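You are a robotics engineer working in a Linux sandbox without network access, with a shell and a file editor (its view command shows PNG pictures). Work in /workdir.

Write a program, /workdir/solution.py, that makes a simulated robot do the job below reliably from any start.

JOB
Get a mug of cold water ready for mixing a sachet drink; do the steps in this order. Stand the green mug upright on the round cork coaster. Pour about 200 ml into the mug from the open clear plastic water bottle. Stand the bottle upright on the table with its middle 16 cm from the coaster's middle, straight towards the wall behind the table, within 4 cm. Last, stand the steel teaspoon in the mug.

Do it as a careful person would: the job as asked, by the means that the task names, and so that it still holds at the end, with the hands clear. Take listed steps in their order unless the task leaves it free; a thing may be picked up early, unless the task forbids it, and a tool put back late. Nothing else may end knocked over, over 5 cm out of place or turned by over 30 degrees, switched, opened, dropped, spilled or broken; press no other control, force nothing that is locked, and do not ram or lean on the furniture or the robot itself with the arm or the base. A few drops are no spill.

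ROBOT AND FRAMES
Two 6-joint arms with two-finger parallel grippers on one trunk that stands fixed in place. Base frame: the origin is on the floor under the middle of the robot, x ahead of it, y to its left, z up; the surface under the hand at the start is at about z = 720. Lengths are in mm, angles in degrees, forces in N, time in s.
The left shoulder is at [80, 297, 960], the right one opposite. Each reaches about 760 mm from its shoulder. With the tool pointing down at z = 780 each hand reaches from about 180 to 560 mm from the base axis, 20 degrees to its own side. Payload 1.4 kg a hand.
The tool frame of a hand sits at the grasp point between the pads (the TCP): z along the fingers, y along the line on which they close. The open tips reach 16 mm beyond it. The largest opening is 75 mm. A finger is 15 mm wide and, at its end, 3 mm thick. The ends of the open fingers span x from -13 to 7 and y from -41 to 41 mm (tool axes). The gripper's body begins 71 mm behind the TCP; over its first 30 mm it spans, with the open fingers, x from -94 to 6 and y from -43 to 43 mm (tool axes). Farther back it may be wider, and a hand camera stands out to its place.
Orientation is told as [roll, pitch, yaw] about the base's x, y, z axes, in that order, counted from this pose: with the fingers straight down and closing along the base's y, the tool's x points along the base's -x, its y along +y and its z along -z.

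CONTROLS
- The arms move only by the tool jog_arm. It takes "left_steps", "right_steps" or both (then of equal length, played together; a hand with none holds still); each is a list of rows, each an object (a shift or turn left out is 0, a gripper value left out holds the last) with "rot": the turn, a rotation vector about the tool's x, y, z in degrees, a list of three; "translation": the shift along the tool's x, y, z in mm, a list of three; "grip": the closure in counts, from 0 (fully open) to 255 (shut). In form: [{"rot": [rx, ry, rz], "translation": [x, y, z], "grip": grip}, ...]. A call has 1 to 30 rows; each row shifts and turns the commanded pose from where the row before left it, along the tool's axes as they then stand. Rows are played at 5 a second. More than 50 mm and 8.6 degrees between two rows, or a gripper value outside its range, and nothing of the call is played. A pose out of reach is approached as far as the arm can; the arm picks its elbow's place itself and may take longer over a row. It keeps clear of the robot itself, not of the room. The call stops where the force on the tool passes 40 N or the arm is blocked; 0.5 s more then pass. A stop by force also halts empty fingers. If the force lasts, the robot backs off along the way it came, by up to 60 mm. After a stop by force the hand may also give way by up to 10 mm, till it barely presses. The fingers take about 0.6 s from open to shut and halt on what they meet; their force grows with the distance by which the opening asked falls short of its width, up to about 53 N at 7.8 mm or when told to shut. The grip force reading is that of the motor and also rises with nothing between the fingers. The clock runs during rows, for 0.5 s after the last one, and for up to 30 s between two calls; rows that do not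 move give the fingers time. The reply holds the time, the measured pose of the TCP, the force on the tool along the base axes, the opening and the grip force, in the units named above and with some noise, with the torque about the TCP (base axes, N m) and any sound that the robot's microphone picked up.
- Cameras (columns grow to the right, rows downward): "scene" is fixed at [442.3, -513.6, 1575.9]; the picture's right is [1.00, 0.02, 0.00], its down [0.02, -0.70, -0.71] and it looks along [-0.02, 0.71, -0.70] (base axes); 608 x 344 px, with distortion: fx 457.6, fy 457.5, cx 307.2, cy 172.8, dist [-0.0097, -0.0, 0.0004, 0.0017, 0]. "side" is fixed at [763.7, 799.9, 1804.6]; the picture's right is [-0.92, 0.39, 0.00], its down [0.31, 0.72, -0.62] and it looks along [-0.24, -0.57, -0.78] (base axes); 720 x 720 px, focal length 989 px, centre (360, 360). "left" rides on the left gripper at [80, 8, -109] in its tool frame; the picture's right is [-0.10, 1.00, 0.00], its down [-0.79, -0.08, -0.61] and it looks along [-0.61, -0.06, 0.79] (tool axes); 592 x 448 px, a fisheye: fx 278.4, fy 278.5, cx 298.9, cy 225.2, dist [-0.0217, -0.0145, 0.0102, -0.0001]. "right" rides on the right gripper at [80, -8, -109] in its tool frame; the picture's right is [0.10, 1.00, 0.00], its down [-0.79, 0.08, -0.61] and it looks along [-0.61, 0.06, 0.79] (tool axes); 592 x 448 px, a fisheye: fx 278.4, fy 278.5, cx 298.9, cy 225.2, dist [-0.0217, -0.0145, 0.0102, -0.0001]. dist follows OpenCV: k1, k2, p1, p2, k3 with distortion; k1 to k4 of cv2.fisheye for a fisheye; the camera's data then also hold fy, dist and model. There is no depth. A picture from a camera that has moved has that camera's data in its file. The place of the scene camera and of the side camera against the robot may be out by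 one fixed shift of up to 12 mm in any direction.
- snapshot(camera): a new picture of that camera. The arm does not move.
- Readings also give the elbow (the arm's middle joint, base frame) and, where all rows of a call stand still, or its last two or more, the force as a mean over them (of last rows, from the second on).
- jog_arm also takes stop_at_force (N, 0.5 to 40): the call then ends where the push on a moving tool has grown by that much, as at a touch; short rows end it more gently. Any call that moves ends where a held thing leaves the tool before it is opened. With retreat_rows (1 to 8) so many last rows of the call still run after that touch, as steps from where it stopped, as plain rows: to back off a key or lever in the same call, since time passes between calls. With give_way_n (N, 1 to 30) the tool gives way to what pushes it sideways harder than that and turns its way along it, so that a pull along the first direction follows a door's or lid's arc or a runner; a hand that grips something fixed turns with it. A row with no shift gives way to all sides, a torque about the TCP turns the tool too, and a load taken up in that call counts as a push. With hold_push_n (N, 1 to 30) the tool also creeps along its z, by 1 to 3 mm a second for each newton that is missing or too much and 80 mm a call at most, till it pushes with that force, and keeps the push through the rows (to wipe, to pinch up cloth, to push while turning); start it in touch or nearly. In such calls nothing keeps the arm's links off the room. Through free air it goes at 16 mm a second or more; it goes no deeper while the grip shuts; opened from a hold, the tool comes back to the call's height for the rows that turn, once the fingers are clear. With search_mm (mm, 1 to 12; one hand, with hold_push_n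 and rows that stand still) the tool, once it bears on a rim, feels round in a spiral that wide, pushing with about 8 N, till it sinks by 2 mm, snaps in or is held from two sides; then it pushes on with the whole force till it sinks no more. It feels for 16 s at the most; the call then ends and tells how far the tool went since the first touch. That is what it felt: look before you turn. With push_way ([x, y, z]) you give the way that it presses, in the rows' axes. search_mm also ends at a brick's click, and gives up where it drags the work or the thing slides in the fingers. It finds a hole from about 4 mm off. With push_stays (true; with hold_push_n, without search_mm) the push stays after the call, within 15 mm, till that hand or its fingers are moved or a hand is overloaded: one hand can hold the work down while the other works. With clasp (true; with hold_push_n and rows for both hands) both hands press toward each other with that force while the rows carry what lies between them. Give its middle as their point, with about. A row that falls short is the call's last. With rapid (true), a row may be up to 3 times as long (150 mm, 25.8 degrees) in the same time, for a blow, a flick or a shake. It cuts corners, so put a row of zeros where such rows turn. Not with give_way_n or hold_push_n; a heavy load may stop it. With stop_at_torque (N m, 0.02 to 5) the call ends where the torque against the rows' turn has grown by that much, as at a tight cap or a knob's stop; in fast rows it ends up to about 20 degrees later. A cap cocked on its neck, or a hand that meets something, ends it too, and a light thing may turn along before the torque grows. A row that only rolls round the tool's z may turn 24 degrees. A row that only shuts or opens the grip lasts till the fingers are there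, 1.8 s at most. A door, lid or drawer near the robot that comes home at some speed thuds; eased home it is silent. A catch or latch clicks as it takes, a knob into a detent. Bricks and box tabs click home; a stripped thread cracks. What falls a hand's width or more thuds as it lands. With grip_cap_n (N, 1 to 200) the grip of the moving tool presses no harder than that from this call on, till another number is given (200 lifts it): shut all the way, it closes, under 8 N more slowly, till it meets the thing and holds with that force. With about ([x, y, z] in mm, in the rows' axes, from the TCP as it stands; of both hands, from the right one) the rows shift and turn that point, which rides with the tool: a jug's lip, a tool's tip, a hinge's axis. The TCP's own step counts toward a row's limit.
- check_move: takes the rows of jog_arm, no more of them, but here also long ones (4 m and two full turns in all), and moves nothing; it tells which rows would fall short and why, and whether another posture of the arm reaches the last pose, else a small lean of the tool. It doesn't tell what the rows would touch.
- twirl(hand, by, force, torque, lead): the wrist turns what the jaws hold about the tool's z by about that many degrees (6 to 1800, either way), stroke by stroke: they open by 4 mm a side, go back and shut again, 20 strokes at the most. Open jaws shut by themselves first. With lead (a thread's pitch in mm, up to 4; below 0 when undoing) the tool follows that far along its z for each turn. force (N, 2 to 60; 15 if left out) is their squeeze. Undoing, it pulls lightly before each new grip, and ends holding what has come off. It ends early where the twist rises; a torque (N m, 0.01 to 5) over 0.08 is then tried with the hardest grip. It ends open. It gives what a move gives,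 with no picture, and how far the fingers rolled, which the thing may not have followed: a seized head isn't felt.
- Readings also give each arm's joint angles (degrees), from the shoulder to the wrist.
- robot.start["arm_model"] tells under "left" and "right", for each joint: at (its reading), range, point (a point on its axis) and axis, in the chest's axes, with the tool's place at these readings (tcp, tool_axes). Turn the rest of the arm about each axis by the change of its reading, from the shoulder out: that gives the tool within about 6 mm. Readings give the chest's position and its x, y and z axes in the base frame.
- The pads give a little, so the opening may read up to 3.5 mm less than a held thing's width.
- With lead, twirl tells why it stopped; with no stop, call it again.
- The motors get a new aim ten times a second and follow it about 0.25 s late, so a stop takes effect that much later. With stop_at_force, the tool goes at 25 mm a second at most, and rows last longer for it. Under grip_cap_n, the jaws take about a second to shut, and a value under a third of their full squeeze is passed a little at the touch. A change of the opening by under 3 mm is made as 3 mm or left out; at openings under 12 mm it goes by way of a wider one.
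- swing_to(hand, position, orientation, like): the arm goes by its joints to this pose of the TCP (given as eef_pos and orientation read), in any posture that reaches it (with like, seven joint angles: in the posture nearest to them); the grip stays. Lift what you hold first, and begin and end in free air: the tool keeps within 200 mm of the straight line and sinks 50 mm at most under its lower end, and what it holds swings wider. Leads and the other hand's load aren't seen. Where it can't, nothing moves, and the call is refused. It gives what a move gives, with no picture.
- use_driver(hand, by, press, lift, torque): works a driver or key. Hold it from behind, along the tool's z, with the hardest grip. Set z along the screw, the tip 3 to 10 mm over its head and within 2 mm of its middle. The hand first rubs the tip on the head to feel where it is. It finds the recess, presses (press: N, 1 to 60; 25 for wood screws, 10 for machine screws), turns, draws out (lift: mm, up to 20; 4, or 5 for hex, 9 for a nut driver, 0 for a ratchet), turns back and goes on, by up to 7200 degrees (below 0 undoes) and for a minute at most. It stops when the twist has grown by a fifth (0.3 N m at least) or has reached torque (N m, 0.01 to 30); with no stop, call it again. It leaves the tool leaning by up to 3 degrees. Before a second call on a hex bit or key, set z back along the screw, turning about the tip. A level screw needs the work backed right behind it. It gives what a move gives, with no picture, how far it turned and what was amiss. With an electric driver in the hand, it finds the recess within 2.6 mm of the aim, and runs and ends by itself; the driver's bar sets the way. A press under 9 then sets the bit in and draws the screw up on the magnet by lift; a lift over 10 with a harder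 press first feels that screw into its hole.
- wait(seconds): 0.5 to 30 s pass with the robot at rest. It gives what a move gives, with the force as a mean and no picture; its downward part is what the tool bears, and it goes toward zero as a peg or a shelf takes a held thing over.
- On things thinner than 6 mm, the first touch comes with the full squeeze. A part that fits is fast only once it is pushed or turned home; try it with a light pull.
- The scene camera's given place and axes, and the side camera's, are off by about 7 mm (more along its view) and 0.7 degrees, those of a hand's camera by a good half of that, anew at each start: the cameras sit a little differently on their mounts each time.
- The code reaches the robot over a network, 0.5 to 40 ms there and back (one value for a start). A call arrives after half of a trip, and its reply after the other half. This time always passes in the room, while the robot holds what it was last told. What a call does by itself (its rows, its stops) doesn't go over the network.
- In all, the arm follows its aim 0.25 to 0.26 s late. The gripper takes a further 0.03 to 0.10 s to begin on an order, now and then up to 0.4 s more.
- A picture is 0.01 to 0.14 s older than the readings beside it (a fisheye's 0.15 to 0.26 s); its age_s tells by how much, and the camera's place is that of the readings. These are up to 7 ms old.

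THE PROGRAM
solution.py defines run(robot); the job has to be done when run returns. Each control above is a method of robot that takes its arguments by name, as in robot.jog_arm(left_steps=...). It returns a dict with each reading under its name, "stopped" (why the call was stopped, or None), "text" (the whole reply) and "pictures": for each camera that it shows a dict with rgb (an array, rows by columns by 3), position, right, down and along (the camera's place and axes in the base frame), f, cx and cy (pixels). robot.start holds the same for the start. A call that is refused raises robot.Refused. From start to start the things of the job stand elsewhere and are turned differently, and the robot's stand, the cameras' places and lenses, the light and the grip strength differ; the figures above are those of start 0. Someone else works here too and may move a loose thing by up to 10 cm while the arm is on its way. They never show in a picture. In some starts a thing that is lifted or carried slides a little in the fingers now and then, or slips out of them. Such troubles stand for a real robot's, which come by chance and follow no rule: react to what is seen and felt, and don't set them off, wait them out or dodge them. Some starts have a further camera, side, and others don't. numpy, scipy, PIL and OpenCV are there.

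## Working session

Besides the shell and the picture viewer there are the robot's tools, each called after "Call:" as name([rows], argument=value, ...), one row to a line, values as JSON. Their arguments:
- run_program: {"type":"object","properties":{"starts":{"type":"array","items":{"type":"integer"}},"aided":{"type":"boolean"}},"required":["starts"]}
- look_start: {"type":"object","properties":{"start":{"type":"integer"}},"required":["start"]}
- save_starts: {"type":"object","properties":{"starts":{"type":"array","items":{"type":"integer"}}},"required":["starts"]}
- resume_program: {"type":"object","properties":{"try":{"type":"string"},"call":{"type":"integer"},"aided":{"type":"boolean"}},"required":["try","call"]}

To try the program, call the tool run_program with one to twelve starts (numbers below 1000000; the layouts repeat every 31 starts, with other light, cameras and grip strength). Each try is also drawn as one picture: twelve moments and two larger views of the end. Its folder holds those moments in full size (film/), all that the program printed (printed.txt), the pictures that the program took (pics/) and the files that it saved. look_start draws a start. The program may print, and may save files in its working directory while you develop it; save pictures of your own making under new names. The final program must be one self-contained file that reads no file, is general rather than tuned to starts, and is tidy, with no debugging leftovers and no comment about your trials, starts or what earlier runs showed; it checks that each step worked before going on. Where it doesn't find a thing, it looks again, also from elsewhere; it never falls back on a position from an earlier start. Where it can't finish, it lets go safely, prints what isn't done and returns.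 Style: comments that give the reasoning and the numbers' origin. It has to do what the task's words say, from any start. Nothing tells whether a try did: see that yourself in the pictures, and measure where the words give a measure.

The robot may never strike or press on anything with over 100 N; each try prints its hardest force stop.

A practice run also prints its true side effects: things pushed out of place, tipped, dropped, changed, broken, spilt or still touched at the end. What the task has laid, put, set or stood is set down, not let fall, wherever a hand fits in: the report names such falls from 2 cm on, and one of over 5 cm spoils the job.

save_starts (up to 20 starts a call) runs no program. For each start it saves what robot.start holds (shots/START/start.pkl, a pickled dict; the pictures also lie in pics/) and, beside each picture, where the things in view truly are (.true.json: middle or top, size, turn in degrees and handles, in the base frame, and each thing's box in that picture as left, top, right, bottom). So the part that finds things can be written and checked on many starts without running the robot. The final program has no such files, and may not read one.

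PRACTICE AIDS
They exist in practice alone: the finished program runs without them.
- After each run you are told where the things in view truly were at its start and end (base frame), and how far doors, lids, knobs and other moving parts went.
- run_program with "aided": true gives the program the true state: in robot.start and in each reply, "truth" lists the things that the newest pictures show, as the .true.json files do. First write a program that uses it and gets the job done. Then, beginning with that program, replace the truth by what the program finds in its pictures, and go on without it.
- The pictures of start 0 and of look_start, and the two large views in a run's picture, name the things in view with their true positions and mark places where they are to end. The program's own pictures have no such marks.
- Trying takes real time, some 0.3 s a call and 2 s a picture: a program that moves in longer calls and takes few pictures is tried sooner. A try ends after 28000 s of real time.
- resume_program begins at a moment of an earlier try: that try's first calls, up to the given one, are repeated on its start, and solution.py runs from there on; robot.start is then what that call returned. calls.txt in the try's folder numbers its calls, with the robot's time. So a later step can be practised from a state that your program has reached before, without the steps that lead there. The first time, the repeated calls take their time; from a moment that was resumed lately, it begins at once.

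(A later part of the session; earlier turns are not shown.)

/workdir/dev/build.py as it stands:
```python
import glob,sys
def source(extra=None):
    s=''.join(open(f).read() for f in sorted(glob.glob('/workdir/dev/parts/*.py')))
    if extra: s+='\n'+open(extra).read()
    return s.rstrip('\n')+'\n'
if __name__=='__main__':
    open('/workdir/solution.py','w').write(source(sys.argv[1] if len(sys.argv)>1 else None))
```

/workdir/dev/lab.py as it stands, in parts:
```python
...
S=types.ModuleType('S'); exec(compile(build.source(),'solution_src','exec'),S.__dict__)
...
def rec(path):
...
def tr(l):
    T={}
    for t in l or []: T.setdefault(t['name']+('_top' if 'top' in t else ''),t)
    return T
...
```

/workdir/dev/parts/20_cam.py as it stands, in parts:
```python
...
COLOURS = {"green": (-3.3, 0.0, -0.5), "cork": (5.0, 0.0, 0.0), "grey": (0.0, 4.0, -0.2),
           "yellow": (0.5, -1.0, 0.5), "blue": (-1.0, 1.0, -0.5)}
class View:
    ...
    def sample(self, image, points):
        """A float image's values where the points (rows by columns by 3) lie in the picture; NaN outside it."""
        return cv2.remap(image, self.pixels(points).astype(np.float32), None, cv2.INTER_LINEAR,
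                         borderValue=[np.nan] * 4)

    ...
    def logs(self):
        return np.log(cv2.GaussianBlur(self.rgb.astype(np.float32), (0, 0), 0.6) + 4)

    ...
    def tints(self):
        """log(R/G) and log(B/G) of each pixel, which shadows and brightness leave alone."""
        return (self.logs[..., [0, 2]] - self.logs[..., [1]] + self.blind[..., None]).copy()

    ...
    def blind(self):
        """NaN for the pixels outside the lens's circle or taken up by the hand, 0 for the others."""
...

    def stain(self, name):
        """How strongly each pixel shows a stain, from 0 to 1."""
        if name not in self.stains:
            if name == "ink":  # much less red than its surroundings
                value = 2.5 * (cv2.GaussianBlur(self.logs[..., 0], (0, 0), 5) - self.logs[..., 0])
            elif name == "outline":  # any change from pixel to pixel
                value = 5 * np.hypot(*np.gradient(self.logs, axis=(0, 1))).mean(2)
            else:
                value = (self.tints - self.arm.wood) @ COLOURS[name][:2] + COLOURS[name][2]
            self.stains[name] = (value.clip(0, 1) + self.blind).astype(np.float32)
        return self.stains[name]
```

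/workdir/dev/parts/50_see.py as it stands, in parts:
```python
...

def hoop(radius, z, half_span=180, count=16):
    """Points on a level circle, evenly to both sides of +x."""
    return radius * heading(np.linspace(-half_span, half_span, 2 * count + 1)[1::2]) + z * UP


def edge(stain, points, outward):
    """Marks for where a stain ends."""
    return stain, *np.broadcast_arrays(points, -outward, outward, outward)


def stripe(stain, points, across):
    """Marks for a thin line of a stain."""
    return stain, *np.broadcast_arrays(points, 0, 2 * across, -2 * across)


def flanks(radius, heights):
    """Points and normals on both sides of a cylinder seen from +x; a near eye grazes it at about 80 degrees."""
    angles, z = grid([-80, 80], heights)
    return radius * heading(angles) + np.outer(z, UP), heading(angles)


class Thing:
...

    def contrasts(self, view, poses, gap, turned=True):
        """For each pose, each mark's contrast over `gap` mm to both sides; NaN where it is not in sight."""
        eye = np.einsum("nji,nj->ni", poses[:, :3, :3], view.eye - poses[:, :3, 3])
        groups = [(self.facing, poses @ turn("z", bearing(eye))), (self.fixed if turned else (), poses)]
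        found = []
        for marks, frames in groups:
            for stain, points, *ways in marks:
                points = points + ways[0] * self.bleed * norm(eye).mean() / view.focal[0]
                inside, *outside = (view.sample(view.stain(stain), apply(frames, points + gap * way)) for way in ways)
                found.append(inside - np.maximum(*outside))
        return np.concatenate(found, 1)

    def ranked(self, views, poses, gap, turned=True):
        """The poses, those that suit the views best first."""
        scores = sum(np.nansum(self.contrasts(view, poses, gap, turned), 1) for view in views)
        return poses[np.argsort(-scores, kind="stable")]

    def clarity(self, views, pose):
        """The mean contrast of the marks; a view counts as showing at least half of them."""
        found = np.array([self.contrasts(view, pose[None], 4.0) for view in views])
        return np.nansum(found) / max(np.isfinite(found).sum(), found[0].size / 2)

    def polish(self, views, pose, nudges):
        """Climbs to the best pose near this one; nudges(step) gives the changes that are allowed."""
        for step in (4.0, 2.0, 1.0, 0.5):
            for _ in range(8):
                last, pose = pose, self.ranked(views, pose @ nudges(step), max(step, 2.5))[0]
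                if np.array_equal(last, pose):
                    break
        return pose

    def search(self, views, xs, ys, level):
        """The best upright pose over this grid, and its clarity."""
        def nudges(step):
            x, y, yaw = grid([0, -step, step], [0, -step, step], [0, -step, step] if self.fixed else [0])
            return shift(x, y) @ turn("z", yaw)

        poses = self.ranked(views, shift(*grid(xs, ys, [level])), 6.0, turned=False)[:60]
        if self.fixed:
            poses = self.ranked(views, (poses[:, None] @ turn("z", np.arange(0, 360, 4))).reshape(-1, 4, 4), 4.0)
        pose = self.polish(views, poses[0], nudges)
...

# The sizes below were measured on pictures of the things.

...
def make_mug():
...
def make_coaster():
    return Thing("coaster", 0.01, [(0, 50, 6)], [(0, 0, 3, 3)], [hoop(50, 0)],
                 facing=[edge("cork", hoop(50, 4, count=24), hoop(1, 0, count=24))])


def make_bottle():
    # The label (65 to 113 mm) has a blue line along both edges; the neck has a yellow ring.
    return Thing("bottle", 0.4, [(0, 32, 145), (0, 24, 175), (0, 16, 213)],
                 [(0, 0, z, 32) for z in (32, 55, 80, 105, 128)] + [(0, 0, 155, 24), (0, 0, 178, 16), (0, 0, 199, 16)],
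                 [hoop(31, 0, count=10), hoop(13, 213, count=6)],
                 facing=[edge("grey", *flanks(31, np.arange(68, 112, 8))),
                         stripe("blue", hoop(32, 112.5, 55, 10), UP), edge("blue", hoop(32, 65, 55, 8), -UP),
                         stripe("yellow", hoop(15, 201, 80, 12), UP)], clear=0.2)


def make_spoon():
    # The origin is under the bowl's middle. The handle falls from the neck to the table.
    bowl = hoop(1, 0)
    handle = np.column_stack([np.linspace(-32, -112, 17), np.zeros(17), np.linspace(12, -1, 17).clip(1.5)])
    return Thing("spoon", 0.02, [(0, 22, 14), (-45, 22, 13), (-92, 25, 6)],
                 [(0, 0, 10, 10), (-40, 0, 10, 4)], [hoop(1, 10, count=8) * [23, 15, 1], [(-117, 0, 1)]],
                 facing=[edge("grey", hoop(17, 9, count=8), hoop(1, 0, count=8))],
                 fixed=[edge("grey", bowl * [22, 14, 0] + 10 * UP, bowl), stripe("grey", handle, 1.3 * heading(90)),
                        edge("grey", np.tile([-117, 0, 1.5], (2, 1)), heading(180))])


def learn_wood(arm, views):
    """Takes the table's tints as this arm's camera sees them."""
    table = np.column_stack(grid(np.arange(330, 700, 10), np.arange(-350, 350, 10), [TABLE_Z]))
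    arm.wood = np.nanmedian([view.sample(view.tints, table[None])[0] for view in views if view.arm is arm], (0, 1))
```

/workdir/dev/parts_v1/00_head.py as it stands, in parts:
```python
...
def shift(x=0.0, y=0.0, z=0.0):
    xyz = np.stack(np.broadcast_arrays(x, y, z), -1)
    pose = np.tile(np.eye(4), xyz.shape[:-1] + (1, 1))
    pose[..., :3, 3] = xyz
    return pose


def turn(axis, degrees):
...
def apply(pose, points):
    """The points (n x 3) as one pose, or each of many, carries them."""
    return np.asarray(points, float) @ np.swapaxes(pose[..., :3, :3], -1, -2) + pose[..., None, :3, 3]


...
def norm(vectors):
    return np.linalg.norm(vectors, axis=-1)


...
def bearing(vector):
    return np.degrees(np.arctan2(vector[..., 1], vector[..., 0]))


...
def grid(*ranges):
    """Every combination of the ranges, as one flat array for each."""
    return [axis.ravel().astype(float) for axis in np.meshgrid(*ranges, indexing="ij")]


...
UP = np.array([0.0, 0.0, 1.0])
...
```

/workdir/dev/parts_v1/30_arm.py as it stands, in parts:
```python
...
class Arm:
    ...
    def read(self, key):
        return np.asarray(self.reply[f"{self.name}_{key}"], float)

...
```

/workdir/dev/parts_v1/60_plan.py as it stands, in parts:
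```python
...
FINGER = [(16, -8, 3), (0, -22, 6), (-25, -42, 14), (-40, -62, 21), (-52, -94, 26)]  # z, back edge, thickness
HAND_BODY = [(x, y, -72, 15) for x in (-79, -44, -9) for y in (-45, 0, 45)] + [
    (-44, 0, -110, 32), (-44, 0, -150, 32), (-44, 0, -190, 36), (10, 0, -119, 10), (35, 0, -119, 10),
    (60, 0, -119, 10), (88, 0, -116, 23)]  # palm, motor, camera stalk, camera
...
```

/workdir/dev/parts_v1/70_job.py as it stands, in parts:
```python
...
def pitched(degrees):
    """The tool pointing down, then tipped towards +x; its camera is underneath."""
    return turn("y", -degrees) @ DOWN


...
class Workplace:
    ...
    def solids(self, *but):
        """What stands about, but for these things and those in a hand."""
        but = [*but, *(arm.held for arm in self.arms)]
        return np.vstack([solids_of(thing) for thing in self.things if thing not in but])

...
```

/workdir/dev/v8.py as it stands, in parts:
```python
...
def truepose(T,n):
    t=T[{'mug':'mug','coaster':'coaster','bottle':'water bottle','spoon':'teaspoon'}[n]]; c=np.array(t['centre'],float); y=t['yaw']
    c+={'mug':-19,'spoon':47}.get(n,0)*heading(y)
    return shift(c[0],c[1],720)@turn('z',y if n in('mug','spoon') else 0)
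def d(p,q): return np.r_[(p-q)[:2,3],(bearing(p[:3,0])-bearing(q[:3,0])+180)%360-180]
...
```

View /workdir/dev/o.png

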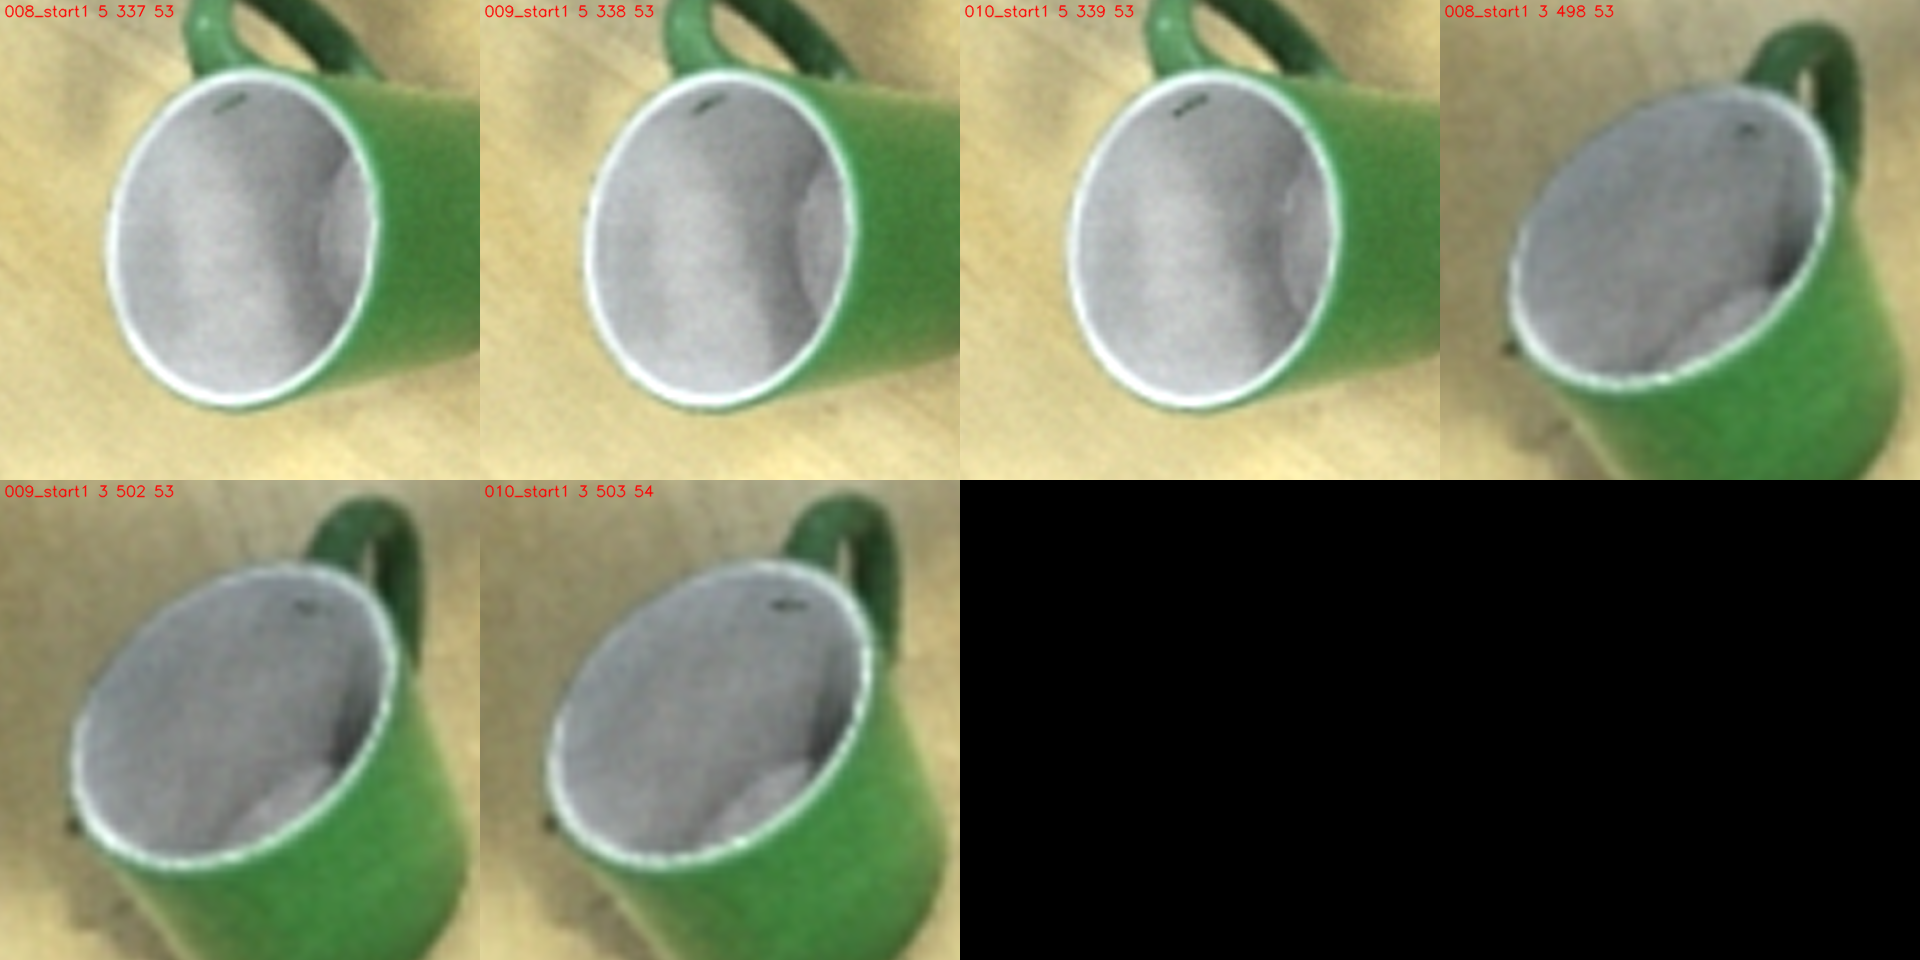

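```bash
cd /workdir/dev && cat > s1.py <<'E'
from lab import *
F=np.array(FINGER,float); z=np.arange(16,-53,-2.); back=np.interp(-z,-F[:,0],F[:,1]); th=np.interp(-z,-F[:,0],F[:,2])
def fp(w): return np.array([(x,s*(w/2+y),zz,0) for zz,b,t in zip(z,back,th) for x in np.linspace(b,7,8) for y in (0,t) for s in(-1,1)]+HAND_BODY)
sp=np.array([(22.5*np.cos(a),14.5*np.sin(a),10,0) for a in np.linspace(0,6.28,16)]+[(0,0,0,0)]+[(x,y,np.interp(-x,[23,47,67,87,117],[12,9,6,3,1.5]),0) for x in range(-23,-118,-4) for y in(-4,4)])
def clr(pose,B):
    P=apply(pose,B[:,:3]); r=norm(P[:,:2]); return (np.hypot((abs(r-37)-2).clip(0),(P[:,2]-95).clip(0))-B[:,3]).min()
for flip in (180,0):
  for gx in (-75,-88):
    for tau in (0,12,24,35):
        g=shift(gx,0,16*np.cos(np.radians(tau))+7.5*np.sin(np.radians(tau)))@turn('z',flip)@pitched(tau if flip==0 else -tau)
        B=fp(30); P=apply(g,B[:,:3]); tab=(P[:,2]-B[:,3])[B[:,2]<-20].min()
        o=f'flip {flip} gx {gx} tau {tau} table {tab:.0f} |'
        for lam in (8,15,22,29):
            best=max((min(clr(S@g,fp(22)),clr(S,sp)),off) for off in range(0,28,2) for S in [shift(off,0,12)@turn('y',90-lam)@shift(-22.5,0,-10)])
            o+=f' lam {lam}: {best[0]:.0f}@{best[1]}'
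        print(o)
E
python s1.py
```

```text
flip 180 gx -75 tau 0 table 38 | lam 8: 11@2 lam 15: 12@16 lam 22: 10@24 lam 29: 1@26
flip 180 gx -75 tau 12 table 30 | lam 8: 15@6 lam 15: 15@18 lam 22: 10@24 lam 29: 1@26
flip 180 gx -75 tau 24 table 22 | lam 8: 17@8 lam 15: 15@18 lam 22: 10@24 lam 29: 1@26
flip 180 gx -75 tau 35 table 6 | lam 8: 18@10 lam 15: 15@18 lam 22: 10@24 lam 29: 1@26
flip 180 gx -88 tau 0 table 38 | lam 8: 21@4 lam 15: 17@16 lam 22: 11@24 lam 29: 3@20
flip 180 gx -88 tau 12 table 30 | lam 8: 20@6 lam 15: 17@14 lam 22: 12@22 lam 29: 3@26
flip 180 gx -88 tau 24 table 22 | lam 8: 20@6 lam 15: 18@14 lam 22: 13@22 lam 29: 5@26
flip 180 gx -88 tau 35 table 6 | lam 8: 21@4 lam 15: 18@14 lam 22: 13@22 lam 29: 4@26
flip 0 gx -75 tau 0 table 38 | lam 8: 0@26 lam 15: 0@26 lam 22: 0@26 lam 29: 0@26
flip 0 gx -75 tau 12 table 37 | lam 8: 0@26 lam 15: 0@26 lam 22: 0@26 lam 29: 0@26
flip 0 gx -75 tau 24 table 35 | lam 8: 0@26 lam 15: 0@26 lam 22: 0@26 lam 29: 0@26
flip 0 gx -75 tau 35 table 31 | lam 8: 0@0 lam 15: 4@2 lam 22: 5@18 lam 29: 4@26
flip 0 gx -88 tau 0 table 38 | lam 8: 0@26 lam 15: 0@26 lam 22: 0@26 lam 29: 0@26
flip 0 gx -88 tau 12 table 37 | lam 8: 3@26 lam 15: 1@26 lam 22: 1@26 lam 29: 0@26
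flip 0 gx -88 tau 24 table 35 | lam 8: 8@24 lam 15: 9@16 lam 22: 10@18 lam 29: 4@26
flip 0 gx -88 tau 35 table 31 | lam 8: 13@0 lam 15: 15@10 lam 22: 13@22 lam 29: 4@26
```

```bash
cd /workdir/dev && python - <<'E'
p='parts/20_cam.py'; s=open(p).read()
i=s.index('    def stain(self')
s=s[:i]+'''    def stain(self, name, spread=0):
        """How strongly each pixel, or one within `spread` pixels of it, shows a stain, from 0 to 1."""
        if (name, spread) not in self.stains:
            if name == "ink":  # much less red than its surroundings
                value = 2.5 * (cv2.GaussianBlur(self.logs[..., 0], (0, 0), 5) - self.logs[..., 0])
            elif name == "outline":  # any change from pixel to pixel
                value = 5 * np.hypot(*np.gradient(self.logs, axis=(0, 1))).mean(2)
            else:
                value = (self.tints - self.arm.wood) @ COLOURS[name][:2] + COLOURS[name][2]
            disc = cv2.getStructuringElement(cv2.MORPH_ELLIPSE, (2 * spread + 1,) * 2)
            self.stains[name, spread] = cv2.dilate(value.clip(0, 1).astype(np.float32), disc) + self.blind
        return self.stains[name, spread]
'''
s=s.replace('''        return (self.logs[..., [0, 2]] - self.logs[..., [1]] + self.blind[..., None]).copy()''','''        return self.logs[..., ::2] - self.logs[..., 1:2]''')
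open(p,'w').write(s)

p='parts/50_see.py'; s=open(p).read()
i=s.index('    def contrasts'); j=s.index('# The sizes below')
s=s[:i]+'''    def contrasts(self, view, poses, gap, turned=True):
        """For each pose, each mark's contrast over `gap` mm to both sides; NaN where it is not in sight.

        A gap wider than the finest also widens thin lines, so that a coarse search does not step over them.
        """
        eye = np.einsum("nji,nj->ni", poses[:, :3, :3], view.eye - poses[:, :3, 3])
        pixel = np.median(norm(eye - self.middle)) / view.focal[0]
        groups = [(self.facing, poses @ turn("z", bearing(eye))), (self.fixed if turned else (), poses)]
        found = []
        for marks, frames in groups:
            for stain, points, *ways in marks:
                spread = 0 if ways[0].any() else int(min((gap - FINE) / pixel, 12))
                points = points + ways[0] * self.bleed * pixel
                inside, *outside = (view.sample(view.stain(stain, spread), apply(frames, points + gap * way))
                                    for way in ways)
                found.append(inside - np.maximum(*outside))
        return np.concatenate(found, 1)

    def ranked(self, views, poses, gap, turned=True):
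        """The poses, those that suit the views best first."""
        scores = sum(np.nansum(self.contrasts(view, poses, gap, turned), 1) for view in views)
        return poses[np.argsort(-scores, kind="stable")]

    def clarity(self, views, pose):
        """The mean contrast of the marks; a view counts as showing at least half of them."""
        found = np.array([self.contrasts(view, pose[None], 3.5) for view in views])
        return np.nansum(found) / max(np.isfinite(found).sum(), found[0].size / 2)

    def polish(self, views, pose, nudges):
        """Climbs to the best pose near this one; nudges(step) gives the changes that are allowed."""
        for step in (4.0, 2.0, 1.0, 0.5):
            for _ in range(8):
                last, pose = pose, self.ranked(views, pose @ nudges(step), FINE + 0.75 * (step - 0.5))[0]
                if np.array_equal(last, pose):
                    break
        return pose

    def search(self, views, xs, ys, level):
        """The best upright pose over this grid, and its clarity.

        From close by, a tall thing's size tells its distance, so its height is left free
        too: that takes up the few millimetres by which the hand's own height is out.
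        """
        poses = shift(*grid(xs, ys, [level]))
        nearest = min(norm(poses[:, :3, 3].mean(0) + self.middle - view.eye) for view in views)
        rises = [0, -1, 1] if nearest < 240 and self.solids[0, 2] > 50 and len(views) == 1 else [0]

        def nudges(step):
            x, y, z, yaw = step * np.array(grid([0, -1, 1], [0, -1, 1], rises, [0, -1, 1] if self.fixed else [0]))
            return shift(x, y, z) @ turn("z", yaw)

        poses = self.ranked(views, (poses[:, None] @ shift(z=5.0 * np.array(rises))).reshape(-1, 4, 4), 6.0, False)
        if self.fixed:
            poses = self.ranked(views, (poses[:60, None] @ turn("z", np.arange(0, 360, 4))).reshape(-1, 4, 4), 5.0)
        pose = self.polish(views, poses[0], nudges)
        return pose, self.clarity(views, pose)


'''+s[j:]
s=s.replace('''def hoop(''','''FINE = 2.5  # the narrowest gap (mm) over which a contrast is taken


def hoop(''',1)
s=s.replace('''def flanks(''','''def border(stain, points, outward):
    """Marks for a thin line of a stain that may go on to one side."""
    return stain, *np.broadcast_arrays(points, 0, 2 * outward, 2 * outward)


def flanks(''',1)
i=s.index('                 facing=[edge("grey", *flanks(31'); j=s.index('def make_spoon')
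s=s[:i]+'''                 facing=[stripe("ink", hoop(32, 112.5, 65, 8), UP), stripe("blue", hoop(32, 112.5, 65, 4), UP),
                         border("blue", hoop(32, 66.5, 65, 8), -UP), border("ink", hoop(32, 66.5, 65, 4), -UP),
                         stripe("yellow", hoop(15, 201, 80, 12), UP),
                         stripe("outline", *flanks(32, np.arange(20, 112, 12))),
                         edge("grey", *flanks(31, np.arange(70, 112, 12)))], clear=0.22)


'''+s[j:]
s=s.replace('view.sample(view.tints, table[None])[0]','view.sample(view.tints + view.blind[..., None], table[None])[0]')
open(p,'w').write(s)
E
cat > v14.py <<'E'
from lab import *
from v8 import truepose,d
R={}
for r in ['008_start1','008_start4','008_start17','008_start10','012_start3']:
    D,arms,V=rec(r)
    for th in make_bottle(),make_mug(),make_coaster(),make_spoon():
        p,c=th.search(V[:22],np.arange(230,800,7),np.arange(-500,550,7),720); print(th.name,round(c,2),d(p,truepose(tr(D['start']['truth']),th.name)) if D['start'].get('truth') else '',end=' ')
        for i,v in enumerate((V[:30] if th.name=='bottle' else V[:24]) if r[:3]=='012' else V):
            if norm(v.eye-p[:3,3])<520 and np.isfinite(th.contrasts(v,p[None],4)).mean()>0.6:
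                q,c=th.search([v],p[0,3]+np.arange(-120,120,5)+2,p[1,3]+np.arange(-120,120,5)+3,720)
                f=th.search([v],p[0,3]+np.arange(-120,120,5),p[1,3]+np.arange(-120,120,5)+(200 if p[1,3]<0 else -200),720)[1]
                R.setdefault(th.name,[]).append((norm(d(q,p)[:2]),q[2,3]-720,c,f,norm(v.eye-p[:3,3]-th.middle)))
    print()
for k,a in R.items():
    a=np.array(a); print(k,len(a),'err',np.percentile(a[:,0],[50,80,90,95]),'bad',a[a[:,0]>12][:,[0,2]].tolist(),'true',np.percentile(a[:,2],[0,5,20,50]),'false',np.percentile(a[:,3],[50,90,100]))
    n=a[a[:,4]<250]; print(n.T)
E
time python v14.py
```

```text
bottle 0.17 [-3.5  0.   0. ] mug 0.47 [-4.44  0.47  1.  ] coaster 0.42 [-5.5  0.5  0. ] spoon 0.48 [-6.05 -0.47 -0.5 ] 
bottle 0.17 [-2.5 -1.   0. ] mug 0.48 [-0.68  0.72 -1.5 ] coaster 0.51 [-4.5 -2.   0. ] spoon 0.65 [-5.04 -3.85  0.5 ] 
bottle 0.2 [-1.  -1.5  0. ] mug 0.56 [-2.4  -1.93  2.  ] coaster 0.52 [-3. -3.  0.] spoon 0.57 [-5.86 -3.16  0.5 ] 
bottle 0.17 [-1.5  3.5  0. ] mug 0.51 [-3.14  6.6   0.  ] coaster 0.37 [-3.5  4.5  0. ] spoon 0.55 [-4.18  2.61  1.5 ] 
bottle 0.15 [ 1.  -2.5  0. ] mug 0.49 [-0.61 -2.38  1.  ] coaster 0.41 [-2.5 -3.5  0. ] spoon 0.43 [-4.1 -2.8  0.5] 
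bottle 52 err [1.69 3.17 3.79 5.29] bad [[23.42007685726074, 0.09546376864115397]] true [0.1  0.17 0.23 0.31] false [0.06 0.16 0.23]
[[  2.69   0.71   3.04   2.69   0.71   2.5    2.5    3.2    3.54   3.54]
 [  0.     0.    -0.5   -1.     0.5    1.5   -0.5   -1.    -3.    -3.  ]
 [  0.45   0.36   0.56   0.46   0.49   0.43   0.5    0.46   0.33   0.45]
 [  0.15   0.06   0.13   0.12   0.17   0.15   0.12   0.04   0.23   0.18]
 [227.94 219.21 218.44 207.56 206.85 196.66 226.89 218.5  199.67 124.57]]
mug 37 err [ 1.96  4.52  8.09 32.24] bad [[66.33761850055035, 0.20857220110685928], [23.712522040104048, 0.1544882007267164], [89.0883642062121, 0.11005089593970258]] true [0.11 0.18 0.38 0.59] false [0.1  0.22 0.38]
[[  1.96   7.41   3.89   1.92]
 [ -2.    -4.5    0.5    0.5 ]
 [  0.83   0.77   0.83   0.78]
 [  0.1    0.1    0.1    0.12]
 [223.6  222.53 177.61 148.66]]
coaster 49 err [2.12 3.8  5.89 8.15] bad [[25.401771591761076, 0.36780786514282227]] true [0.27 0.29 0.36 0.61] false [0.03 0.1  0.14]
[]
spoon 38 err [1.1  2.28 3.31 4.72] bad [[60.23035099860523, 0.09282424838043922]] true [0.09 0.2  0.81 0.86] false [0.15 0.51 0.63]
[[  2.06   0.94   1.07]
 [  0.     0.     0.  ]
 [  0.95   0.91   0.93]
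 [  0.42   0.08   0.27]
 [244.03 249.71 215.83]]
real	2m19.342s
user	2m17.061s
sys	0m5.147s
```

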